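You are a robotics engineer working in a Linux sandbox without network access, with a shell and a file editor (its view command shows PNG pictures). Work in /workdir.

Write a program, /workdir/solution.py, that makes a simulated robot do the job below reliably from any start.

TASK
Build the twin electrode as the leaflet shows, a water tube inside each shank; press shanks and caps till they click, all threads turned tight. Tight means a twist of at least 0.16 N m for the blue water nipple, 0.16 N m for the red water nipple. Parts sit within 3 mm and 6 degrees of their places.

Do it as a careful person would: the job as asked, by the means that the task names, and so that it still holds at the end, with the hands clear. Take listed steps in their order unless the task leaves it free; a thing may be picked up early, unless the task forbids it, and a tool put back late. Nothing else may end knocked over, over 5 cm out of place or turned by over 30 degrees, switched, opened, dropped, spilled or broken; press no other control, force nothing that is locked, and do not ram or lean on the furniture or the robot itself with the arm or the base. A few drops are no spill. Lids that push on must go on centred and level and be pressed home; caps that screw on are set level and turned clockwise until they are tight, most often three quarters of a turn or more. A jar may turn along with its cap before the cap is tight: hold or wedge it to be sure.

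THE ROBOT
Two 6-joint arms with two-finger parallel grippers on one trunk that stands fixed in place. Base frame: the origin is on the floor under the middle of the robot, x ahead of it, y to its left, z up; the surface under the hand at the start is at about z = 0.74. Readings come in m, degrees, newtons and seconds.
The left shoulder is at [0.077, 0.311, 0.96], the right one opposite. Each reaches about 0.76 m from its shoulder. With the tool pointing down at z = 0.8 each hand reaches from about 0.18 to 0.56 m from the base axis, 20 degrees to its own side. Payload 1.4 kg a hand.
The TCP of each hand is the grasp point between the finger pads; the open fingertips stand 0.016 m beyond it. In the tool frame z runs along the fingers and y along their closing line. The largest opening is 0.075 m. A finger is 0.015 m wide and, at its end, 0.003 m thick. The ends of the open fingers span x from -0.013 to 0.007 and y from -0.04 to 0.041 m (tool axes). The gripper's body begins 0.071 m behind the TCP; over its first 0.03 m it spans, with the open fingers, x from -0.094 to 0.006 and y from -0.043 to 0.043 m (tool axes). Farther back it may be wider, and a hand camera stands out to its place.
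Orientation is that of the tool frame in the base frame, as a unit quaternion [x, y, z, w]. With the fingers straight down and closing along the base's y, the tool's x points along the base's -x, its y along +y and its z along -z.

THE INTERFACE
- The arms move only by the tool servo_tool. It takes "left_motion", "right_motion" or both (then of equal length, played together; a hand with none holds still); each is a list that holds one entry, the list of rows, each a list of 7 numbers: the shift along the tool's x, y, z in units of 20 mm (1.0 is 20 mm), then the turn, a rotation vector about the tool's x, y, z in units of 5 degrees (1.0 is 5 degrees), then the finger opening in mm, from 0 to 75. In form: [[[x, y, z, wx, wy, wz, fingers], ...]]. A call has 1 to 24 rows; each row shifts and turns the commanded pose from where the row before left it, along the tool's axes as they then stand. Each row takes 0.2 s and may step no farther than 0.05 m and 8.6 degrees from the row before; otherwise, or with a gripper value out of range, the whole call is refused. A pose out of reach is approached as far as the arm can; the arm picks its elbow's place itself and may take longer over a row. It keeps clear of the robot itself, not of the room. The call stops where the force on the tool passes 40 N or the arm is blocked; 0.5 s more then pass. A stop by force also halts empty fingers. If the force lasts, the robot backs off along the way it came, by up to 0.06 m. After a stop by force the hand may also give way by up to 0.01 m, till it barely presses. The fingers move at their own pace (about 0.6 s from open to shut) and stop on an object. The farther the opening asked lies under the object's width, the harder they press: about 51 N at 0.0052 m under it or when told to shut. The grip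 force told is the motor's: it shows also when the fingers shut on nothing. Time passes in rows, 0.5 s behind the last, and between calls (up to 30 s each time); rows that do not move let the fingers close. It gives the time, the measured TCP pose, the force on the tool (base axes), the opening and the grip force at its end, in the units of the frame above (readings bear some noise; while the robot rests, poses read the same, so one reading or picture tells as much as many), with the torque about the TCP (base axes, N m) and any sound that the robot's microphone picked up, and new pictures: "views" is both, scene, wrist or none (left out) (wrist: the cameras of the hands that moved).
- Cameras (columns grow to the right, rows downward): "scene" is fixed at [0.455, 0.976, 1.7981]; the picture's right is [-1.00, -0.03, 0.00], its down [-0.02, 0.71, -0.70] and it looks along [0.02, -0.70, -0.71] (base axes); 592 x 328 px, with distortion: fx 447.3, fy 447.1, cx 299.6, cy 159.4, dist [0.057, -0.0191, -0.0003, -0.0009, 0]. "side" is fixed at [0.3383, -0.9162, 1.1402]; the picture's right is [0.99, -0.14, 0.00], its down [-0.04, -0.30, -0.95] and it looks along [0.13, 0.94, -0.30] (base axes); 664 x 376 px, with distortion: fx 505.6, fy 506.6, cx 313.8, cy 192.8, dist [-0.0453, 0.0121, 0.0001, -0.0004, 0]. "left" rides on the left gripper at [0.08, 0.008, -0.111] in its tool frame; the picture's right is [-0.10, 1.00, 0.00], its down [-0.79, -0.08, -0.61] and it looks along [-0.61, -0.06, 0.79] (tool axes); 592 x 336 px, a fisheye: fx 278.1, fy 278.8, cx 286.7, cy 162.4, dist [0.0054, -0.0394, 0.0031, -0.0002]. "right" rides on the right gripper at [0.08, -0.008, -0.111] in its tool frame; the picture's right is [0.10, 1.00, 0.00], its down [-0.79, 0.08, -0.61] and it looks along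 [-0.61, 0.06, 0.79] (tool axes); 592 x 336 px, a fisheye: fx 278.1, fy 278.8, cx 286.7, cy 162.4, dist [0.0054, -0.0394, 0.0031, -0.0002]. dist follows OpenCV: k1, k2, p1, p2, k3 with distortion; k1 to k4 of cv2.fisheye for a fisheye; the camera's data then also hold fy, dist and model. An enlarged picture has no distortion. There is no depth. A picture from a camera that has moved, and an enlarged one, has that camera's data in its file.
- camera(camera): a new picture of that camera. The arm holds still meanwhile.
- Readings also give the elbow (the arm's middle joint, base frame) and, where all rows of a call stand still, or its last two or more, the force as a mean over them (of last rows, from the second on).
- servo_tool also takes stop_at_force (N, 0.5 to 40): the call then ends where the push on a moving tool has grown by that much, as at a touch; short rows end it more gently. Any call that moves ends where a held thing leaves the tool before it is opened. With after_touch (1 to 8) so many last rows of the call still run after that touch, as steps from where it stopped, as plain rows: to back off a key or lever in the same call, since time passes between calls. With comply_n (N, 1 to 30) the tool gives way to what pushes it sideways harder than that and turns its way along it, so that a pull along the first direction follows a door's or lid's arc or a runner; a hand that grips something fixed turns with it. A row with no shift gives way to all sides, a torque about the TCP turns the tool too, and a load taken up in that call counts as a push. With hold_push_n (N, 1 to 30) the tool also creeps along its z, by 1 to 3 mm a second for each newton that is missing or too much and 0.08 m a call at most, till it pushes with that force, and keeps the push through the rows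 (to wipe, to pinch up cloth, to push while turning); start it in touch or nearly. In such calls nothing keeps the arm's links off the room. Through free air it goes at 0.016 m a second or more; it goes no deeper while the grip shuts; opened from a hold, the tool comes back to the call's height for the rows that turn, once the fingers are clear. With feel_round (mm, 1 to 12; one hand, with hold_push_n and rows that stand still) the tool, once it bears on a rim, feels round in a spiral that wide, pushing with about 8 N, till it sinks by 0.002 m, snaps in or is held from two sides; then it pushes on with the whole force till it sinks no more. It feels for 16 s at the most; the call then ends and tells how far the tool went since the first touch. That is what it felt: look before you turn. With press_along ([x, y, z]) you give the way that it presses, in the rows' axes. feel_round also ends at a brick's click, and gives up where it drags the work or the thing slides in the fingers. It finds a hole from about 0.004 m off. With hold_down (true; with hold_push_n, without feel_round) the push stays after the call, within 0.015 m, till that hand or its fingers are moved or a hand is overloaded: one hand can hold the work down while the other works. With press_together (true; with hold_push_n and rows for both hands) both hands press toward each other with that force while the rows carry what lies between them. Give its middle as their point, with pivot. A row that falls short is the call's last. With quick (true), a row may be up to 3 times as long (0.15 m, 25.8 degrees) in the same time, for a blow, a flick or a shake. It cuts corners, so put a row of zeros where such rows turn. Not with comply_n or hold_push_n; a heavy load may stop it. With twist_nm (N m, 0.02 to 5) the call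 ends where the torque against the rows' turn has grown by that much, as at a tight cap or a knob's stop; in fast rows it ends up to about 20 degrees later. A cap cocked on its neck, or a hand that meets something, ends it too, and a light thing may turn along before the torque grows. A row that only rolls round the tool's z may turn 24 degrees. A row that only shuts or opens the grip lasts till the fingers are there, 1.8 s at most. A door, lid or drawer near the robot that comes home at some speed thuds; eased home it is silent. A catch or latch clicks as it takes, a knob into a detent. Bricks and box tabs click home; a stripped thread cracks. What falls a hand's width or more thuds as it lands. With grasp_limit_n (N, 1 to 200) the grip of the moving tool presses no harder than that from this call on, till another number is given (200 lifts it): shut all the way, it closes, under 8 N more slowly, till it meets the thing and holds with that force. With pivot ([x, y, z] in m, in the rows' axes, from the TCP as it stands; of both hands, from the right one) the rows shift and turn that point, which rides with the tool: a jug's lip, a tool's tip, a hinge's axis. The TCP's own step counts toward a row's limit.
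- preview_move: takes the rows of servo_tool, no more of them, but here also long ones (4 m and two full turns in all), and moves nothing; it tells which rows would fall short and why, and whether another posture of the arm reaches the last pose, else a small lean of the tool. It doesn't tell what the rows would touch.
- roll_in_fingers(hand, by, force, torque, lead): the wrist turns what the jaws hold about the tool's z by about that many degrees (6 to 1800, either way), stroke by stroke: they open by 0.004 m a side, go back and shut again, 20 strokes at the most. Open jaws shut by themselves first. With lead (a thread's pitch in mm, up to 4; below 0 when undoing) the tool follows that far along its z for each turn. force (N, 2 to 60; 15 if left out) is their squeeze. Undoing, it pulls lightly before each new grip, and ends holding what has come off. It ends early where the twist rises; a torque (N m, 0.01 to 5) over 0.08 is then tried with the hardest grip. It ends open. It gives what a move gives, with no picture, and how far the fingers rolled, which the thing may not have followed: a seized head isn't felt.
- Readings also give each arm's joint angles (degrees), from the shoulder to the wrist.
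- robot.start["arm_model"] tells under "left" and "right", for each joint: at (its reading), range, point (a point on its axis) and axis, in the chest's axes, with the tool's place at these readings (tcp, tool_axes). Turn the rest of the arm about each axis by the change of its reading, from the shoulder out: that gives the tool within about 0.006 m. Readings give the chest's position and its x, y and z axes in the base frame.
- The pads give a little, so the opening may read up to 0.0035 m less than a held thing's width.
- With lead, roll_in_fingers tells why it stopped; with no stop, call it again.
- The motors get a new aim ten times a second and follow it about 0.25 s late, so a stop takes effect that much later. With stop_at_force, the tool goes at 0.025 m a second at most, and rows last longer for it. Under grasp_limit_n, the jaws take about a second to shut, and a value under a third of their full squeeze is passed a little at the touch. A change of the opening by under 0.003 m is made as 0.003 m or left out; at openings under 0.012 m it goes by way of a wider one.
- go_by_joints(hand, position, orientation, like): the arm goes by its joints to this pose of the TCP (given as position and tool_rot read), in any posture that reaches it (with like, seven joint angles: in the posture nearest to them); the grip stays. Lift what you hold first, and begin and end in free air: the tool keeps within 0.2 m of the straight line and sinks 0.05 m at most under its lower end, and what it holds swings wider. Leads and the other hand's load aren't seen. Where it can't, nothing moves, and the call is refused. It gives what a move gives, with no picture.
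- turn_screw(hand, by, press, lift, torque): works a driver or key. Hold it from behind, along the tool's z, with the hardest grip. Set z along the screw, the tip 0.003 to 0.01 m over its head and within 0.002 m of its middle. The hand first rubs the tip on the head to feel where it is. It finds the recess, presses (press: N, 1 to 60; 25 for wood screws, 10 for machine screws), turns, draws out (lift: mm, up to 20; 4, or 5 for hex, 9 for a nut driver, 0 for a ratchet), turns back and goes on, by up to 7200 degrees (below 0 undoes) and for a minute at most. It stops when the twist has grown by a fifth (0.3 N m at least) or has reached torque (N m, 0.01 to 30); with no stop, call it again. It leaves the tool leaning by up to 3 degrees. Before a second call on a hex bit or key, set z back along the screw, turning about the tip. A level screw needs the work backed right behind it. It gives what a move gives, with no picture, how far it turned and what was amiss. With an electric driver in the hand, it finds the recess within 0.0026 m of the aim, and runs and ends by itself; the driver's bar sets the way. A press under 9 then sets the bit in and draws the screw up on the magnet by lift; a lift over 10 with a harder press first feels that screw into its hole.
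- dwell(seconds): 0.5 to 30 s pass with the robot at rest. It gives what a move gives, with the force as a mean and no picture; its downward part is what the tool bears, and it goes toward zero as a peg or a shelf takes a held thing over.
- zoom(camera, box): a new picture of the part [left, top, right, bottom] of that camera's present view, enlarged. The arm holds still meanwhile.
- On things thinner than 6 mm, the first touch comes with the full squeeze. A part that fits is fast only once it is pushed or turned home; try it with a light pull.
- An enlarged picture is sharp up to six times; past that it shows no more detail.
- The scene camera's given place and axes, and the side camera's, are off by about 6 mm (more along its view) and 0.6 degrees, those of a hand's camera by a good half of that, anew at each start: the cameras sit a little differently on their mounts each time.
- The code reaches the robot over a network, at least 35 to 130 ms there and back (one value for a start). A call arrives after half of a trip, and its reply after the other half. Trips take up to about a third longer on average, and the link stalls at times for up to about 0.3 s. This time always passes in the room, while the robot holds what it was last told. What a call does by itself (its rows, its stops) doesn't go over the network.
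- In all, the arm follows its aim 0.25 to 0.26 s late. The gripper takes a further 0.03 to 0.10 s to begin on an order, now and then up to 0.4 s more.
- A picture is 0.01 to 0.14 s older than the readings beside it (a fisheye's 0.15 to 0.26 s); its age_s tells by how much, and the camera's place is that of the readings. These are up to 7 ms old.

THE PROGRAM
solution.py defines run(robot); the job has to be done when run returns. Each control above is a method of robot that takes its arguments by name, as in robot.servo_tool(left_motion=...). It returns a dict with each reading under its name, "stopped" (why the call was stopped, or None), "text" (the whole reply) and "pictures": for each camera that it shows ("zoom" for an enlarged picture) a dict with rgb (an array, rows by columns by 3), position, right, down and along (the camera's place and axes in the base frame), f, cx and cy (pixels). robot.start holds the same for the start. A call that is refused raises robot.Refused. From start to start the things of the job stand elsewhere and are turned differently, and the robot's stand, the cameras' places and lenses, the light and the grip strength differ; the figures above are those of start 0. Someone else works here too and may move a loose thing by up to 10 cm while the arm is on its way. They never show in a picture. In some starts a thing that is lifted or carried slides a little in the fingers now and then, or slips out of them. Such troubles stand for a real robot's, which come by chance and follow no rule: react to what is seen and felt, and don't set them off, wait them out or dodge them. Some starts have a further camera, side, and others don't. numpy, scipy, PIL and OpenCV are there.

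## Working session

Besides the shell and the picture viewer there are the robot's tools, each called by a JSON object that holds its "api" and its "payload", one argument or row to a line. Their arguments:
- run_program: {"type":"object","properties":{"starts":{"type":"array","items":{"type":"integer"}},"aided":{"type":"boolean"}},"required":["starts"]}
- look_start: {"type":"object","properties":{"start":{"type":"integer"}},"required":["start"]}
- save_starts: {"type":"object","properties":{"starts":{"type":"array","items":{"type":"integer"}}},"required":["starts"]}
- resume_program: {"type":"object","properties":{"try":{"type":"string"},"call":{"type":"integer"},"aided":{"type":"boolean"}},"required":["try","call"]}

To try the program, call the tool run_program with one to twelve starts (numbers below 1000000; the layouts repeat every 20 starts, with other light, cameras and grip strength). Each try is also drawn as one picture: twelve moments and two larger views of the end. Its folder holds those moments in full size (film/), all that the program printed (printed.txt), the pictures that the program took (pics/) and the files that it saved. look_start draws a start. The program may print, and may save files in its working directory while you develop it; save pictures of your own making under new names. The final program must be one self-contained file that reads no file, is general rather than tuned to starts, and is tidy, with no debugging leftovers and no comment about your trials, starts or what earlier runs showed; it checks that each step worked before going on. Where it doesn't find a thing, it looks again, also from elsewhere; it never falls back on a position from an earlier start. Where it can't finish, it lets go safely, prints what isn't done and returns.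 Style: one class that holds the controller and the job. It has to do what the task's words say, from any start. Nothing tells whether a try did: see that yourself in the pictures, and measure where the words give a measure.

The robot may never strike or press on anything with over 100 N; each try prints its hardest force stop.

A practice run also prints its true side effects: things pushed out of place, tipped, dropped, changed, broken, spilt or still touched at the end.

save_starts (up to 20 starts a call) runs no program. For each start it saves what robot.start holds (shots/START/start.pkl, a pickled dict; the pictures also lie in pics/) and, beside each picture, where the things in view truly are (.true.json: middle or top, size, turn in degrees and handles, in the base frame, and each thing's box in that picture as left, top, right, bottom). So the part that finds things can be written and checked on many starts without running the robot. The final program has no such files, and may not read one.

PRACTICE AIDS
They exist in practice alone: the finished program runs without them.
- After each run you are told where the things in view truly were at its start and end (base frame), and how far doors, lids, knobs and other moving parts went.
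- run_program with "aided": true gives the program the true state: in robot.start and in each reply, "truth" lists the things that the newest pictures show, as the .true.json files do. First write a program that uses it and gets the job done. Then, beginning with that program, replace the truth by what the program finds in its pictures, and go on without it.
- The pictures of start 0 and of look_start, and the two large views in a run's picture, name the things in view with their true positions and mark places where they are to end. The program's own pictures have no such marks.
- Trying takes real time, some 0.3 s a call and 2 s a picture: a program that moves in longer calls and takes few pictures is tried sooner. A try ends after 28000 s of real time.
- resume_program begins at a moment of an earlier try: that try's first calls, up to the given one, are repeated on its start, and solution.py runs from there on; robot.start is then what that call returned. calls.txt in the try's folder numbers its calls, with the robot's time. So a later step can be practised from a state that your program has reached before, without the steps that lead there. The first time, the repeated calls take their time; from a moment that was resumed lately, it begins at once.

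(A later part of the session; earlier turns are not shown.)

```bash
cd /workdir; cat src/20_see.py src/25_calibrate.py
```

```text
    # ------------------------------------------------------------------ pictures

    @staticmethod
    def given_pose(picture):
        left, _, right = np.linalg.svd(np.array([picture['right'], picture['down'], picture['along']], float).T)
        given = pose(np.multiply(picture['position'], 1000) - TABLE)
        given[:3, :3] = left @ right
        return given

    def camera_pose(self, name, tool=None):
        """Where a camera truly is; for a hand's camera, with the tool at this pose or as it stands."""
        camera = self.cameras[name]
        if tool is None:
            tool = self.arms[name].pose if name in HANDS else pose()
        return tool @ camera.mount @ pose(camera.error[:3], camera.error[3:])

    def through_lens(self, name, points):
        """The pixels of a camera's plain picture for points in its frame."""
        lens = self.cameras[name].lens
        matrix = np.array([[lens['f'], 0, lens['cx']], [0, lens.get('fy', lens['f']), lens['cy']], [0, 0, 1.0]])
        project = cv2.fisheye.projectPoints if lens.get('model') == 'fisheye' else cv2.projectPoints
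        terms = np.array(lens.get('dist', np.zeros(4)), float)
        return project(np.array(points, float).reshape(-1, 1, 3), np.zeros(3), np.zeros(3), matrix, terms)[0][:, 0]

    def look(self, name, target, radius):
        """An enlarged picture of the ball with this radius round a target."""
        point = apply(inverse(self.camera_pose(name)), target)
        point[2] = max(point[2], 0.3 * np.linalg.norm(point))
        lens = self.cameras[name].lens
        size = np.array(lens['rgb'].shape[1::-1])
        half = max(lens['f'] * radius / np.linalg.norm(point), 50 if name in HANDS else size[1] / 12)
        half = min(half, size[1] / 2) * (np.ones(2) if name in HANDS else size / size[1])
        middle = np.clip(self.through_lens(name, point)[0], half, size - half)
        reply = self.robot.zoom(camera=name, box=[int(edge) for edge in (*(middle - half), *(middle + half))])
        return self.view_of(name, reply['pictures']['zoom'])

    def view_of(self, name, picture):
        """A picture with its camera's best known pose and with the hands as they stand in it."""
        angles = None
        if name in HANDS:
            angles = self.angles_for(self.arms[name], self.given_pose(picture) @ inverse(self.cameras[name].mount))
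        tools = {hand: self.tool_at(arm, angles + arm.offsets) if hand == name else arm.pose
                 for hand, arm in self.arms.items()}
        lab = cv2.cvtColor(picture['rgb'].astype(np.float32) / 255, cv2.COLOR_RGB2Lab) * np.float32([0.8, 1, 1])
        return Record(camera=name, rgb=picture['rgb'], lab=cv2.GaussianBlur(lab, (0, 0), 0.8), f=picture['f'],
                      centre=np.array([picture['cx'], picture['cy']]), angles=angles,
                      pose=self.camera_pose(name, tools.get(name)),
                      hands=[Record(shape=self.hand_shape(self.arms[hand].width), pose=tools[hand]) for hand in HANDS],
                      balls=np.vstack([self.arm_balls(arm, arm.angles)[:6] for arm in self.arms.values()]))

    @staticmethod
    def pixels(view, points):
        """Where points of the world lie in a view."""
        seen = apply(inverse(view.pose), points)
        return seen[..., :2] / np.maximum(seen[..., 2:], 1.0) * view.f + view.centre

    @staticmethod
    def on_level(view, pixels, height):
        """The points at a height that some pixels of a view show."""
        flat = (np.asarray(pixels, float) - view.centre) / view.f
        rays = np.concatenate([flat, np.ones_like(flat[..., :1])], axis=-1) @ view.pose[:3, :3].T
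        return view.pose[:3, 3] + rays * (height - view.pose[2, 3]) / np.minimum(rays[..., 2:], -1e-3)

    @staticmethod
    def behind(eye, points, thing, margin):
        """Which points a thing, grown by a margin, hides from an eye."""
        back, shape = inverse(thing.pose), thing.shape
        eye, points = apply(back, eye), apply(back, points)
        near = np.linalg.norm(np.cross(unit(points - eye), shape.centre - eye), axis=1) < shape.radius + margin + 1
        hidden = np.zeros(len(points), bool)
        if near.any():
            height = points[near] @ shape.planes[:, :3].T + shape.planes[:, 3] - margin
            rise = (eye - points[near]) @ shape.planes[:, :3].T
            crossing = -height / np.where(np.abs(rise) < 1e-9, 1e-9, rise)
            enters = np.maximum.reduceat(np.where(rise < 0, crossing, 0), shape.starts, axis=1)
            leaves = np.minimum.reduceat(np.where(rise < 0, 1, crossing), shape.starts, axis=1)
            hidden[near] = ((np.maximum(enters, 0) < leaves) & (leaves < 1)).any(axis=1)
        return hidden

    def in_sight(self, eye, points, hands, balls, things):
        """Which points an eye sees past the hands, the arms and some things."""
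        rays = points - eye
        along = np.clip((balls[:, :3] - eye) @ rays.T / (rays ** 2).sum(1), 0, 1)
        seen = (np.linalg.norm(eye + along[..., None] * rays - balls[:, None, :3], axis=2) > balls[:, 3:]).all(axis=0)
        for hand in hands:
            seen &= ~self.behind(eye, points, hand, 0.8)
        for thing in things:
            seen &= ~self.behind(eye, points, thing, -0.3)
        return seen

    def edges(self, view, thing):
        """The points of a thing's edges that a view shows, with their pixels and the normals there."""
        shape, eye = thing.shape, view.pose[:3, 3]
        facing = (shape.normals * (apply(inverse(thing.pose), eye) - shape.points)[:, None]).sum(2) > 0
        index = np.flatnonzero(shape.sharp & ((facing[:, 0] != facing[:, 1]) | shape.crease & facing.any(axis=1)))
        points = apply(thing.pose, shape.points[index])
        pixels = self.pixels(view, points)
        keep = ((pixels > 3) & (pixels < np.array(view.lab.shape[1::-1]) - 4)).all(axis=1)
        if keep.any():
            hands, others = ([item for item in items if item is not thing] for items in (view.hands, self.things()))
            keep[keep] = self.in_sight(eye, points[keep], hands, view.balls, [thing] + others)
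        index, points, pixels = index[keep], points[keep], pixels[keep]
        along = unit(self.pixels(view, points + 0.1 * shape.tangents[index] @ thing.pose[:3, :3].T) - pixels)
        return shape.points[index], pixels, along[:, ::-1] * (-1, 1)

    @staticmethod
    def search(view, pixels, normals, reach, turns, scales=(1,)):
        """Shifts and turns an outline to where the picture has most edges of the same directions."""
        step = 4 if reach > 30 else 2
        small = cv2.resize(view.lab, None, fx=1 / step, fy=1 / step, interpolation=cv2.INTER_AREA)
        dx, dy = (cv2.Sobel(small, cv2.CV_32F, *order) / 8 for order in ((1, 0), (0, 1)))
        xx, yy, xy = (dx * dx).sum(2), (dy * dy).sum(2), (dx * dy).sum(2)
        strength, direction = 1 - 3 / (np.sqrt(xx + yy) + 3), 0.5 * np.arctan2(2 * xy, xx - yy)
        span = int(reach / step)
        maps = [np.pad(cv2.GaussianBlur(strength * np.cos(direction - k * np.pi / 12) ** 8, (0, 0), 1.0), 2 * span + 1,
                       constant_values=0.1) for k in range(12)]
        middle, best, found = pixels.mean(0), -1, pixels
        for turn, scale in itertools.product(turns, scales):
            moved = (pixels - middle) @ pose(turn=(0, 0, turn))[:2, :2].T * scale + middle
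            bins = np.round((np.arctan2(normals[:, 1], normals[:, 0]) + turn * RAD) * 12 / np.pi).astype(int) % 12
            cells = np.clip(np.round((moved + 0.5) / step - 0.5), -span, np.add(small.shape[1::-1], span - 1))
            score = sum(maps[k][y:y + 2 * span + 1, x:x + 2 * span + 1]
                        for k, (x, y) in zip(bins, cells.astype(int) + span + 1))
            if score.max() > best:
                best = score.max()
                found = moved + step * (np.array(np.unravel_index(score.argmax(), score.shape))[::-1] - span)
        return found

    @staticmethod
    def match(view, pixels, normals, reach):
        """For each pixel the best edge within reach along its normal, and how clear that edge is (0 to 1)."""
        step = 0.5 if reach < 8 else 1.0
        offsets = np.arange(-reach - 1, reach + 1.01, step)
        line = pixels[:, None] + offsets[:, None] * normals[:, None]
        profile = sum(cv2.remap(view.lab, (line + side * normals[:, None, ::-1] * (1, -1)).astype(np.float32), None,
                                cv2.INTER_LINEAR, borderMode=cv2.BORDER_REPLICATE) for side in (-1.5, 0, 1.5)) / 3
        slope = np.linalg.norm(profile[:, 2:] - profile[:, :-2], axis=2) / (2 * step)
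        before, peak, after, offsets = slope[:, :-2], slope[:, 1:-1], slope[:, 2:], offsets[2:-2]
        merit = ((peak >= before) & (peak > after)) * peak / (peak + 3) * np.exp(-0.5 * (offsets / reach) ** 2)
        at = np.arange(len(pixels)), merit.argmax(1)
        curve = np.minimum(before[at] - 2 * peak[at] + after[at], -1e-6)
        shift = offsets[at[1]] + step * np.clip(0.5 * (before[at] - after[at]) / curve, -1, 1)
        return pixels + shift[:, None] * normals, (merit[at] > 0) * np.clip((peak[at] - 0.6) / 2.5, 0, 1)

    def adjust(self, loose, links):
        """Moves views and things, each held back by its spread, so that points come to lie on their pixel lines."""
        column = {id(item): slice(6 * k, 6 * k + 6) for k, item in enumerate(loose)}
        spread = np.concatenate([item.spread for item in loose])
        for _ in range(4):
            matrix, pull = np.diag(spread ** -2.0), np.concatenate([item.moved for item in loose]) / spread ** 2
            for view, thing, points, normals, targets, weights, scale in links:
                relative = inverse(view.pose) @ thing.pose
                seen = apply(relative, points)
                flat = seen[:, :2] / seen[:, 2:]
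                miss = ((flat * view.f + view.centre - targets) * normals).sum(1)
                slope = view.f / seen[:, 2:] * np.c_[normals, -(normals * flat).sum(1)]
                rows = np.zeros((len(points), len(spread)))
                if id(view) in column:
                    rows[:, column[id(view)]] = -np.c_[slope, np.cross(seen, slope) * RAD]
                if id(thing) in column:
                    local = slope @ relative[:3, :3]
                    rows[:, column[id(thing)]] = np.c_[local, np.cross(points - thing.shape.centre, local) * RAD]
                trust = weights / (scale * (1 + (miss / scale) ** 2)) ** 2
                matrix += rows.T @ (rows * trust[:, None])
                pull += rows.T @ (trust * miss)
            change = np.linalg.solve(matrix, pull)
            for item in loose:
                item.moved = item.moved - change[column[id(item)]]
                pivot = item.shape.centre if hasattr(item, 'shape') else np.zeros(3)
                item.pose = item.guess @ about(pivot, item.moved[:3], item.moved[3:])

    @staticmethod
    def loosen(item, shift, turn):
        """Lets a view or a thing move from its present pose, by about so much along and about its own axes."""
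        item.guess, item.moved = item.pose, np.zeros(6)
        item.spread = np.r_[np.ones(3) * shift, np.ones(3) * turn]
        return item

    def snap(self, loose, views, thing, reach, turns, scales=(1,)):
        """Brings a thing's outline roughly onto its picture in each view; reach is in mm."""
        links = []
        for view in views:
            points, pixels, normals = self.edges(view, thing)
            if len(points) >= 8:
                every = slice(None, None, 1 + len(points) // 200)
                points, pixels, normals = points[every], pixels[every], normals[every]
                span = reach * view.f / np.linalg.norm(apply(thing.pose, points.mean(0)) - view.pose[:3, 3])
                found = self.search(view, pixels, normals, min(span, 140), turns, scales)
                links += [(view, thing, points, np.tile(axis, (len(points), 1)), found, 8, 40) for axis in np.eye(2)]
        self.adjust(loose, links)

    def refine(self, loose, views, things, reaches=(10, 6, 4, 3, 2)):
        """Fits the things' edges to the pictures. Returns, by view and thing, the share of edge points that fit."""
        shares = np.zeros((len(views), len(things)))
        for reach in reaches:
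            links = []
            for at in np.ndindex(shares.shape):
                view, thing = views[at[0]], things[at[1]]
                points, pixels, normals = self.edges(view, thing)
                if len(points):
                    slop = 0.3 * view.f / np.linalg.norm(apply(thing.pose, points.mean(0)) - view.pose[:3, 3])
                    targets, weights = self.match(view, pixels, normals, reach + slop)
                    links.append((view, thing, points, normals, targets, weights, (reach + slop) / 2 + 0.3))
                    fits = np.abs(((targets - pixels) * normals).sum(1)) < 0.8 + slop
                    shares[at] = weights[fits].sum() / max(len(points), 12)
            self.adjust(loose, links)
        return shares

    # ------------------------------------------------------------------ the holder as a yardstick

    def viewpoint(self, arm, target, heading, dip, distance, off_axis=22):
        """The tool pose whose camera sees a target from a distance, looking along heading and dip (0 is down)."""
        tool = leaning((0, 0, 0), heading, dip - off_axis)
        eye = target - leaning((0, 0, 0), heading, dip)[:3, 2] * distance
        return pose(eye - self.camera_pose(arm.name, tool)[:3, 3]) @ tool

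    def outward(self, arm, place):
        """The heading from an arm's shoulder to a place."""
        return bearing(np.subtract(place, SHOULDERS[arm.name]))

    def find_holder(self):
        """Finds the holder with a fixed camera or else, looking round, with a hand's camera."""
        if any(self.spot_holder(name) for name in self.cameras if name not in HANDS):
            return
        for heading, arm in itertools.product((-25, 15, -55, 45), self.arms.values()):
            side = 1 if arm.name == 'left' else -1
            self.travel(arm, pose(SHOULDERS[arm.name], (0, 0, side * heading)) @ leaning((290, 0, 70), 0, 25))
            self.grip(arm, 75)
            if self.spot_holder(arm.name):
                return
        raise RuntimeError('the holder is not found')

    def spot_holder(self, name):
        """Looks for the orange block in the whole view of a camera. Returns whether it is there."""
        view = self.look(name, apply(self.camera_pose(name), (0, 0, 100)), 1000)
        grid = np.stack(np.meshgrid(np.arange(100, 900, 4), np.arange(-700, 800, 4), 46), axis=-1)[:, :, 0]
        plan = cv2.remap(view.lab, self.pixels(view, grid).astype(np.float32), None, cv2.INTER_LINEAR)
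        orange = ((plan[..., 1] > 12) & (plan[..., 2] > 10)).astype(np.float32)
        x, y = np.mgrid[-160:161:4, -160:161:4][::-1]
        best, found = 0, None
        for yaw in range(-90, 90, 4):
            across = np.abs(x * math.cos(yaw * RAD) + y * math.sin(yaw * RAD))
            along = np.abs(y * math.cos(yaw * RAD) - x * math.sin(yaw * RAD))
            inner, outer = (across < 30) & (along < 115), (across < 55) & (along < 140)
            score = cv2.filter2D(orange, -1, np.float32(inner / inner.sum() - (outer & ~inner) / (outer & ~inner).sum()))
            if score.max() > best:
                best, found = score.max(), pose(grid.reshape(-1, 3)[score.argmax()] * (1, 1, 0), (0, 0, yaw))
        if best < 0.4:
            return False
        self.holder.pose = found @ pose(turn=(0, 0, 180 * (found[:2, 0] @ found[:2, 3] < 0)))
        view = self.look(name, apply(found, (0, 0, 30)), 150)
        loose = [self.loosen(self.holder, (15, 15, 0.01), (0.01, 0.01, 5)), self.loosen(view, 3, 0.1 + 2 * (name in HANDS))]
        self.snap(loose, [view], self.holder, 30, (-6, -3, 0, 3, 6))
        if self.refine(loose, [view], [self.holder], (12, 8, 5, 3, 2))[0, 0] < 0.4:
            self.holder.pose = None
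        return self.holder.pose is not None

    def find_leaflet(self, view):
        """Finds the leaflet, which leans behind the holder, by its border against the green table."""
        green = cv2.GaussianBlur(np.float32(self.bare(self.colours(view.rgb))), (0, 0), 0.7)
        lower = [(0, y, 0, 1, 0) for y in range(-200, 201, 20)]
        sides = [(0.58 * z, 212 * side, z, 0, -side) for z in range(10, 160, 10) for side in (-1, 1)]
        border = np.array(lower + sides)
        inward = border[:, 3:] @ np.array([(5, 0, 8.6), (0, 10, 0)])
        shifts = np.array(list(itertools.product(range(70, 320, 6), range(-250, 251, 8), [0])))[:, None]
        best, found = 0.3, None
        for yaw in range(-21, 22, 3):
            outside, inside = (cv2.remap(green, np.float32(self.pixels(view, apply(self.holder.pose, points + shifts))), None,
                                         cv2.INTER_LINEAR) for points in
                               apply(pose(turn=(0, 0, yaw)), [border[:, :3] - inward, border[:, :3] + inward]))
            score = (outside - inside).mean(axis=1)
            if score.max() > best:
                best, found = score.max(), self.holder.pose @ pose(shifts[score.argmax(), 0], (0, 0, yaw))
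        self.leaflet.pose = found
        if found is not None:
            self.refine([self.loosen(self.leaflet, (8, 8, 0.01), (0.01, 0.01, 3))], [view], [self.leaflet], (5, 3, 2))

    def sight_holder(self, name, reach):
        """Takes a picture of the holder and learns from it where the camera truly is. Returns whether that worked."""
        view = self.look(name, apply(self.holder.pose, (0, 0, 30)), 150)
        guess, best, found = view.pose, 0, None
        for scale in (1, 0.95, 1.05):
            view.pose = guess
            loose = [self.loosen(view, 10, 3)]
            self.snap(loose, [view], self.holder, reach, (-6, -3, 0, 3, 6), (scale,))
            self.snap(loose, [view], self.holder, 10, (-1, 0, 1), (0.98, 1, 1.02))
            share = self.refine(loose, [view], [self.holder], (16, 12, 8, 5, 3, 2))[0, 0]
            if share > best:
                best, found = share, view.pose
            if best > 0.75:
                break
        if best < 0.5:
            return False
        self.sightings.append(Record(camera=name, angles=view.angles, relative=inverse(self.holder.pose) @ found))
        if name in HANDS:
            view.pose = guess
            self.sight_fingers(view)
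        self.calibrate()
        return True

    def sight_fingers(self, view):
        """Learns from the outline of the open fingers where the TCP lies before the hand's camera."""
        hand, guess = view.hands[HANDS.index(view.camera)], view.pose
        for scale in (1, 0.97, 1.03, 0.94, 1.06):
            view.pose = guess
            loose = [self.loosen(view, 4, 0.3)]
            self.snap(loose, [view], hand, 9, (0,), (scale - 0.01, scale + 0.01))
            if len(self.edges(view, hand)[0]) > 90 and self.refine(loose, [view], [hand])[0, 0] > 0.7:
                self.cameras[view.camera].tcps.append(apply(inverse(view.pose), hand.pose[:3, 3]))
                return

    def calibrate(self):
        """Finds the holder's pose, the joints' offsets and the cameras' errors that explain all sightings."""
        arms, cameras = list(self.arms.values()), [self.cameras[name] for name in HANDS]
        spread = np.r_[[100, 100, 30], [1.0, 1.0, 1.5, 2.5, 2.5, 2.5] * 2, [3, 3, 3, 0.35, 0.35, 0.35] * 2]
        centre = self.holder.pose

        def misses(values):
            self.holder.pose = centre @ pose((*values[:2], 0), (0, 0, values[2]))
            result = [values / spread]
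            for arm, camera, offsets, error in zip(arms, cameras, *values[3:].reshape(2, 2, 6)):
                arm.offsets, camera.error = offsets.copy(), error.copy()
                if camera.tcps:
                    tcp = inverse(self.camera_pose(arm.name, pose()))[:3, 3]
                    result.append((tcp - np.median(camera.tcps, axis=0)) / 0.4)
                for sighting in [sighting for sighting in self.sightings if sighting.camera == arm.name]:
                    eye = self.camera_pose(arm.name, self.tool_at(arm, sighting.angles + arm.offsets))
                    miss = inverse(self.holder.pose) @ eye @ inverse(sighting.relative)
                    near = np.r_[miss[:3, 3] / 1.0, turn_of(miss) / 0.3]
                    result.append(near / (1 + (near @ near) / 16) ** 0.25)
            return np.concatenate(result)

        values = np.r_[0, 0, 0, np.ravel([arm.offsets for arm in arms]), np.ravel([camera.error for camera in cameras])]
        misses(least_squares(misses, values, x_scale=spread, ftol=1e-4, max_nfev=15).x)
        for sighting in self.sightings:
            if sighting.camera not in HANDS:
                self.cameras[sighting.camera].mount = self.holder.pose @ sighting.relative
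        for arm in arms:
            arm.angles = self.angles_for(arm, arm.reading) + arm.offsets
            arm.pose = self.tool_at(arm, arm.angles)

    def calibrate_arm(self, arm):
        """Looks at the holder from several sides, to learn how the arm's readings differ from the truth."""
        good = 0
        for turn, dip in ((0, 50), (35, 40), (25, 72), (-25, 70), (-35, 40), (0, 25), (15, 55), (-15, 55), (0, 62)):
            target = apply(self.holder.pose, (0, 0, 30))
            for less, distance in itertools.product((1, 0.6, 0.3), (300, 340, 390, 450, 520, 600)):
                tool = self.viewpoint(arm, target, self.outward(arm, target) + turn * less, dip, distance)
                if (tool[2, 3] > 150 and self.slack(arm, tool) > 2 and self.camera_pose(arm.name, tool)[2, 3] > 165
                        and self.clearance(self.obstacles(arm), tool, 75, arm=arm) > 35):
                    self.travel(arm, tool)
                    self.grip(arm, 75)
                    good += self.sight_holder(arm.name, 25 if good > 1 else 70)
                    break
            if good >= 6 and self.cameras[arm.name].tcps:
                break
        if good < 3:
            raise RuntimeError(f'the {arm.name} camera does not make out the holder')
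        self.rest(arm)
```

```bash
cd /workdir; cat src/30_find.py src/35_locate.py
```

```text
    # ------------------------------------------------------------------ finding the loose things

    @staticmethod
    def colours(rgb):
        """For each colour of the job, how well each pixel fits it. The green table sets the white balance."""
        logs = np.log(cv2.GaussianBlur(rgb.astype(np.float32), (0, 0), 0.7) + 8)
        green = (logs[..., 1] > logs[..., 0] + 0.15) & (logs[..., 1] > logs[..., 2] + 0.03)
        logs -= np.median(logs[green], axis=0) if green.mean() > 0.03 else np.float32([4.65, 4.99, 4.79])
        tones = np.dstack([logs[..., 0] - logs[..., 1], logs[..., 2] - logs[..., 1], logs[..., 1]])
        return {name: sum(np.exp(-0.5 * (((tones - np.float32(mean)) / np.float32(spread)) ** 2).sum(2))
                          / np.float32(16 * np.prod(spread) * len(shades)) for mean, spread in shades)
                for name, shades in SHADES.items()}

    @staticmethod
    def bare(fits):
        """The pixels that show the bare table."""
        return fits['table'] > 0.5 * sum(fit for name, fit in fits.items() if name != 'table') + 0.01

    def paint(self, view, shape, place, canvas, corner=(0, 0)):
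        """Fills what a shape covers in a view, each piece with its number from 1 on."""
        pieces = [apply(place, corners) for _, corners in shape.pieces]
        depths = [apply(inverse(view.pose), corners)[:, 2] for corners in pieces]
        for index in np.argsort([-depth.mean() for depth in depths]):
            points = pieces[index]
            if depths[index].min() < 15:
                points = apply(place, shape.points[shape.piece == index])
                points = points[apply(inverse(view.pose), points)[:, 2] > 15]
            if len(points):
                outline = cv2.convexHull(np.int32((self.pixels(view, points) - corner) * 4))
                cv2.fillConvexPoly(canvas, outline, int(index) + 1, shift=2)
        return canvas

    def evidence(self, view):
        """A reduced copy of a view, with maps of how much each pixel speaks for each colour of a loose thing."""
        height, width = view.rgb.shape[:2]
        middle = self.on_level(view, (width / 2, height / 2), 0)
        grain = min(np.linalg.norm(middle - view.pose[:3, 3]), 1500) / view.f
        scale = min(1.0, grain / 0.7)
        rgb = cv2.resize(view.rgb, None, fx=scale, fy=scale, interpolation=cv2.INTER_AREA)
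        small = Record(pose=view.pose, f=view.f * scale, centre=(view.centre + 0.5) * scale - 0.5, grain=grain / scale)
        fits = self.colours(rgb)
        veiled, fixed = np.zeros((2, *rgb.shape[:2]), np.uint8)
        for hand in view.hands:
            self.paint(small, hand.shape, hand.pose, veiled)
        for ball in view.balls:
            depth = apply(inverse(view.pose), ball[:3])[2]
            if depth > 2 * ball[3]:
                cv2.circle(veiled, np.int32(self.pixels(small, ball[:3])), int(ball[3] * small.f / depth), 1, -1)
        for thing in self.things():
            if getattr(thing, 'state', None) != 'loose':
                self.paint(small, thing.shape, thing.pose, fixed)
        small.veiled, small.fixed = (cv2.dilate(mask, np.ones((5, 5))) > 0 for mask in (veiled, fixed))
        small.table, small.maps = self.bare(fits), {}
        for name, fit in fits.items():
            rival = fits['table'] + 0.15 * np.max([other for key, other in fits.items() if key != name], axis=0)
            weight = np.clip(np.log((fit + 0.02) / (rival + 0.02)), -1.5, 2.0)
            small.maps[name] = np.float32(np.where(small.veiled, 0, np.where(small.fixed, -0.1, weight)))
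        return small

    @staticmethod
    def resting_pose(part, place, heading, tilt):
        """A part's pose on the table with its middle over a place, its axis swung by tilt toward heading."""
        turn = pose(turn=(0, 0, heading)) @ pose(turn=(0, tilt, 0))
        lowest = min(apply(turn, corners)[:, 2].min() for _, corners in part.shape.pieces)
        return pose((*(place - apply(turn, part.shape.centre))[:2], -lowest)) @ turn

    def try_pose(self, small, part, place, slide):
        """Slides a part's picture by up to slide pixels to where the colours speak for it most."""
        outline = self.pixels(small, apply(place, part.shape.skin))
        corner = np.floor(outline.min(0)).astype(int) - 1
        size = np.ceil(outline.max(0)).astype(int) + 2 - corner
        if size.max() > 600:
            return Record(part=part, pose=place, score=0.0)
        labels = self.paint(small, part.shape, place, np.zeros(size[::-1], np.uint8), corner)
        names = [colour for colour, _ in part.shape.pieces]
        shift = np.float32([[1, 0, slide[0] - corner[0]], [0, 1, slide[1] - corner[1]]])
        score = sum(cv2.matchTemplate(cv2.warpAffine(small.maps[name], shift, size + 2 * slide, flags=cv2.INTER_NEAREST),
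                                      np.float32([0] + [n == name for n in names])[labels], cv2.TM_CCORR)
                    for name in sorted(set(names)))
        step = np.array(np.unravel_index(score.argmax(), score.shape))[::-1] - slide
        middle = apply(place, part.shape.centre)
        moved = self.on_level(small, self.pixels(small, middle) + step, middle[2]) - middle
        return Record(part=part, pose=pose(moved) @ place, score=float(score.max()))

    def candidates(self, small, part, known):
        """The best pose of a part at each patch of its colour; known keeps what was worked out before."""
        patches = cv2.morphologyEx(np.uint8(small.maps[part.colour] > 0.7), cv2.MORPH_OPEN, np.ones((3, 3)))
        patches = cv2.morphologyEx(patches, cv2.MORPH_CLOSE, np.ones((3, 3)))
        for left, top, width, height, area in cv2.connectedComponentsWithStats(patches)[2][1:]:
            key = part.model, part.tilts, left, top, width, height, area
            if key not in known:
                known[key] = Record(score=0.0)
                place = self.on_level(small, (left + width / 2, top + height / 2), part.width / 2)
                pixel = np.linalg.norm(place - small.pose[:3, 3]) / small.f
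                around = np.s_[max(0, top - 10):top + height + 10, max(0, left - 10):left + width + 10]
                if (0.08 < area * pixel ** 2 / part.area < 8 and small.table[around].mean() > 0.08
                        and min(np.linalg.norm(place - shoulder) for shoulder in SHOULDERS.values()) < 850):
                    slide = np.int32(np.maximum((width, height), part.shape.radius / pixel) * 0.55)
                    step = min(15, round(400 / part.shape.radius))
                    for tilt in part.tilts:
                        for heading in range(0, 360 if tilt % 180 else 180 if part.kind == 'block' else 1, step):
                            option = self.try_pose(small, part, self.resting_pose(part, place, heading, tilt), slide)
                            option.score *= 1 if tilt == part.tilts[0] else 0.88
                            known[key] = max(known[key], option, key=lambda option: option.score)
                    for _ in range(3 * (part.shape.radius > 30 and known[key].score > 0)):
                        centre = apply(known[key].pose, part.shape.centre)
                        known[key] = max((self.try_pose(small, part, about(centre, turn=(0, 0, turn)) @ known[key].pose,
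                                                        slide // 3) for turn in (-4, 0, 4)), key=lambda option: option.score)
            yield known[key]

    def detect(self, small):
        """The loose things in a view: always the one that explains most of what is still unexplained."""
        models = {(part.model, part.tilts): part for part in self.blocks + self.parts
                  if part.state == 'loose' and part.tilts}
        found, known = [], {}
        for _ in range(20):
            options = [option for part in models.values() for option in self.candidates(small, part, known)]
            best = max(options, key=lambda option: option.score, default=None)
            if best is None or best.score * small.grain ** 2 < 60:
                break
            covered = self.judge(small, best)
            best.score = 0.0
            if best.plausible:
                found.append(best)
                small.fixed |= covered
                for weights in small.maps.values():
                    weights[covered] = -0.1
        return [item for item in found if item.quality > 0.3]

    def judge(self, small, option):
        """Rates a pose by how well it is filled, set off from the table and in full view; returns what it covers."""
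        margin = 30
        size = np.add(small.table.shape, 2 * margin)
        labels = self.paint(small, option.part.shape, option.pose, np.zeros(size, np.uint8), (-margin, -margin))
        distance = cv2.distanceTransform(np.uint8(labels == 0), cv2.DIST_L2, 3) * small.grain
        open_view, table, fixed = (np.pad(mask, margin) for mask in (~small.veiled, small.table, small.fixed))
        body, rim = labels > 0, (distance > 2.5) & (distance < 7)
        shown = (body & open_view & ~fixed).sum()
        filled = option.score / max(shown, 1)
        apart = (rim & table).sum() / max((rim & open_view & ~fixed).sum(), 1)
        whole = open_view[distance < 3].mean() > (0.8 if option.part.kind == 'block' else 0.97)
        option.plausible = filled > 0.6 and apart > 0.55
        option.quality = option.plausible * whole * min(filled, 1.5) * (shown / body.sum()) ** 2
        return (distance < 2.5)[margin:-margin, margin:-margin]

    # ------------------------------------------------------------------ keeping track of the loose things

    def shown(self, view, points):
        """Which points lie in a view, with nothing before them."""
        pixels = self.pixels(view, points)
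        inside = ((pixels > 0) & (pixels < np.array(view.rgb.shape[1::-1]))).all(axis=1)
        large = [thing for thing in self.things() if thing.shape.radius > 60]
        return inside & self.in_sight(view.pose[:3, 3], points, view.hands, view.balls, large)

    @staticmethod
    def merit(view, points):
        """How much a view counts at some points: the nearer and steeper, the more."""
        ways = view.pose[:3, 3] - points
        return 500 * ways[..., 2] / (ways ** 2).sum(-1)

    def note_find(self, part, place, weight):
        self.finds.append(Record(part=part, pose=place, centre=apply(place, part.shape.centre), weight=weight))

    def learn(self, view):
        """Adds what a view shows to the finds. Older finds in it fade, or go where the table is bare now."""
        small = self.evidence(view)
        for find in self.finds:
            spot = np.minimum(find.centre, (np.inf, np.inf, 12)) + turned((0, 3), (0, 7), (0, find.part.width / 2), sides=8)
            if self.shown(view, spot + (0, 0, 10)).all():
                bare = cv2.remap(np.float32(small.table), np.float32([self.pixels(small, spot)]), None, cv2.INTER_NEAREST)
                find.weight *= 0.6 * (bare.mean() < 0.8)
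        self.finds = [find for find in self.finds if find.weight]
        for thing in self.blocks + self.parts:
            thing.pose = None if thing.state == 'loose' else thing.pose
        for find in self.detect(small):
            part, options = find.part, []
            for shift in (0, -15, 15, -30, 30) if part.kind == 'block' else (0,):
                part.pose = find.pose @ pose((0, shift, 0))
                options.append((self.fit_resting(part, [view], 5)[0], part.pose))
            share, part.pose = max(options, key=lambda option: option[0])
            weight = find.quality * share * self.merit(view, part.pose[:3, 3])
            self.note_find(part, part.pose, weight)
            if part.kind == 'block':
                self.learn_tube(view, part, weight)
            part.pose = None
        seen = np.all([self.shown(view, self.ground + step) for step in ring(14, 0, sides=4)], axis=0)
        self.unseen = self.unseen * np.exp(-2 * seen * self.merit(view, self.ground))
        self.assign()

    def learn_tube(self, view, block, weight):
        """Tells by its height which water tube stands in the middle of a block."""
        foot, options = block.pose @ pose((0, 0, 4)), []
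        if not self.shown(view, apply(foot, [(0, 0, 25), (0, 0, 65), (0, 0, 92)])).all():
            return
        for tube in [part for part in self.parts if not part.tilts]:
            tube.pose = foot
            options.append(((self.fit_resting(tube, [view], 2)[0] - 0.55) * (tube.length - 17), tube, tube.pose))
            tube.pose = None
        score, tube, place = max(options, key=lambda option: option[0], default=(0, None, None))
        if score > -8 and tube:
            self.note_find(tube, place, weight * (1 if score > 0 else 0.3))

    def assign(self):
        """Gives each loose thing the place at which the finds speak most for it."""
        def together(a, b):
            reach = max(16, a.part.shape.radius * (a.part.model == b.part.model))
            return np.linalg.norm(a.centre - b.centre) < reach and (a.part.kind == 'block') == (b.part.kind == 'block')

        finds, loose = self.finds, [thing for thing in self.blocks + self.parts if thing.state == 'loose']
        for find in finds:
            find.support = sum(other.weight for other in finds if other.part.model == find.part.model and together(find, other))
        chosen = {thing.model: [] for thing in self.blocks + self.parts}
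        while finds:
            best = max(finds, key=lambda find: find.support + find.weight)
            model = best.part.model
            wanted = len(chosen[model]) < sum(thing.model == model for thing in loose)
            chosen[model] += [best] * wanted
            finds = [find for find in finds if not (together(find, best) and (wanted or find.part.model == model))]
        for twins in chosen.values():
            twins.sort(key=lambda find: find.centre @ self.holder.pose[:3, 1])
        for thing in loose:
            find = chosen[thing.model].pop() if chosen[thing.model] else Record(pose=None, support=0.0)
            thing.pose, thing.support = find.pose, find.support

    def forget(self, part):
        """Drops the finds of a part at its place."""
        centre = apply(part.pose, part.shape.centre)
        self.finds = [find for find in self.finds if np.linalg.norm(find.centre - centre) > (
            part.shape.radius + 10 if find.part.model == part.model else 16 * (find.part.kind != 'block'))]

    def watch_by_hand(self, points, radius, earlier=(), hidden=None, dips=(12, 25, 38, 50, 62)):
        """Posts the hand whose camera sees some points best, from elsewhere than in earlier views. Returns its arm."""
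        target, options = points.mean(axis=0), []
        for arm, turn, dip, distance in itertools.product(self.arms.values(), range(-80, 81, 20), dips,
                                                          radius + np.array([130, 180, 240, 310, 400])):
            tool = self.viewpoint(arm, target, self.outward(arm, target) + turn, dip, distance, 20)
            eye = self.camera_pose(arm.name, tool)[:3, 3]
            alike = sum(max(0, unit(eye - target) @ unit(view.pose[:3, 3] - target)) ** 8 for view in earlier)
            way = np.linalg.norm(tool[:3, 3] - arm.pose[:3, 3])
            cost = self.strain(arm, tool) + distance / 120 + (dip / 40) ** 2 + 5 * alike + way / 600
            if tool[2, 3] > 115 and cost < math.inf and not arm.load:
                options.append((cost, arm, tool, eye))
        rooms = {name: self.obstacles(arm) for name, arm in self.arms.items()}
        things, best = [thing for thing in self.things() if thing is not hidden], Record(cost=math.inf)
        for cost, arm, tool, eye in sorted(options, key=lambda option: option[0]):
            if cost < best.cost:
                cost += 10 * (1 - self.in_sight(eye, points, [], np.zeros((0, 4)), things).mean())
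            if cost < best.cost and self.clearance(rooms[arm.name], tool, 75) > 28:
                best = Record(cost=cost, arm=arm, tool=tool)
        if best.cost == math.inf:
            return None
        self.travel(best.arm, best.tool)
        self.grip(best.arm, 75)
        return best.arm

    def near_view(self, points, radius, earlier=(), hidden=None):
        """A picture of some points from a hand's camera or, if none gets near them, from the scene camera."""
        arm = self.watch_by_hand(points, radius, earlier, hidden)
        return self.look(arm.name if arm else 'scene', points.mean(axis=0), radius)

    def mark_unseen(self, near=None):
        """Counts all of the table within reach as not yet looked at, most of all near a place."""
        ground = apply(self.holder.pose, list(itertools.product(range(-390, 301, 30), range(-600, 601, 30), [8])))
        reach = np.min([np.linalg.norm(ground - shoulder, axis=1) for shoulder in SHOULDERS.values()], axis=0)
        fixed = [thing for thing in (self.holder, self.leaflet) if thing.pose is not None]
        ground = ground[(reach < 780) & (ground[:, 0] > 175)]
        self.ground = ground[self.in_sight(np.array([400, 0, 1e5]), ground, [], np.zeros((0, 4)), fixed)]
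        distance = np.linalg.norm(self.ground - (self.holder.pose[:3, 3] if near is None else near), axis=1)
        self.unseen = 1 / (1 + (distance / (350 if near is None else 110)) ** 2)

    def seek(self, things, looks):
        """Looks at the least seen parts of the table until some things are surely found."""
        near, views = np.linalg.norm(self.ground[:, None] - self.ground, axis=2) < 95, []
        while min(thing.support for thing in things) < 0.45 and len(views) < looks:
            patch = near[(near @ self.unseen ** 2).argmax()]
            views.append(self.near_view(self.ground[patch & (self.unseen > self.unseen[patch].max() / 3)], 140, views))
            self.unseen[patch] *= 0.5
            self.learn(views[-1])
            if len(views) % 3 == 0:
                self.learn(self.look('scene', self.ground[patch].mean(axis=0), 150))

    def fit_resting(self, part, views, reach):
        """Fits a part that rests on the table to some views. Returns the share of its edges that fit in each."""
        up = np.abs(part.pose[2, :3])
        loose = [self.loosen(part, 4 - 3.5 * up, (0.5 + 200 / part.length * up) * (1, 1, 0) + (0, 0, part.spin))]
        self.snap(loose, views[:1], part, reach, (-8, -4, 0, 4, 8))
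        loose += [self.loosen(Record(**vars(view)), 2, 0.3) for view in views[1:]]
        self.snap(loose[1:], loose[1:], part, reach, (0,)) if views[1:] else None
        return self.refine(loose, views[:1] + loose[1:], [part])[:, 0]

    def identify(self, part, views):
        """Tries all ways in which a part may rest at its place. Returns how well the best fits, and its lead."""
        centre, heading, options = apply(part.pose, part.shape.centre), bearing(part.pose[:3, 2]), []
        turns = (0, 180) if part.length > 60 else range(0, 360, 24)
        places = [self.resting_pose(part, centre, heading + turn, tilt) for tilt in part.tilts
                  for turn in (turns if tilt % 180 else [0])]
        for part.pose in places or [part.pose]:
            options.append((self.fit_resting(part, views, 6).mean(), part.pose))
        share, part.pose = max(options, key=lambda option: option[0])
        cosines = [place[:3, 2] @ part.pose[:3, 2] for _, place in options]
        both_ways = part.kind in ('tube', 'sleeve')
        return share, share - max([0] + [other for (other, _), cosine in zip(options, cosines)
                                         if (abs(cosine) if both_ways else cosine) < 0.85])

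    def locate(self, part):
        """Finds a loose part and makes sure from near by how it lies."""
        views, centre = [], None
        for _ in range(9):
            if part.pose is None:
                self.mark_unseen(centre)
                self.seek([part], 24)
            if part.pose is None:
                part.tilts, part.fallen = part.tilts + part.fallen, ()
                raise RuntimeError(f'the {part.name} is not found')
            centre = apply(part.pose, part.shape.centre)
            skin = apply(part.pose, part.shape.skin)
            views = [self.near_view(skin[skin[:, 2] > (3 if part.tilts else 22)][::4], 105, views, part), *views]
            self.learn(views[0])
            if part.pose is None or np.linalg.norm(apply(part.pose, part.shape.centre) - centre) > 45:
                views = []
                continue
            share, lead = self.identify(part, views)
            if share > 0.5 and lead > (0.12, 0.06, 0)[len(views) - 1]:
                return
            if len(views) == 3:
                self.forget(part)
                self.assign()
                views = []
        raise RuntimeError(f'the {part.name} is not made out')
```

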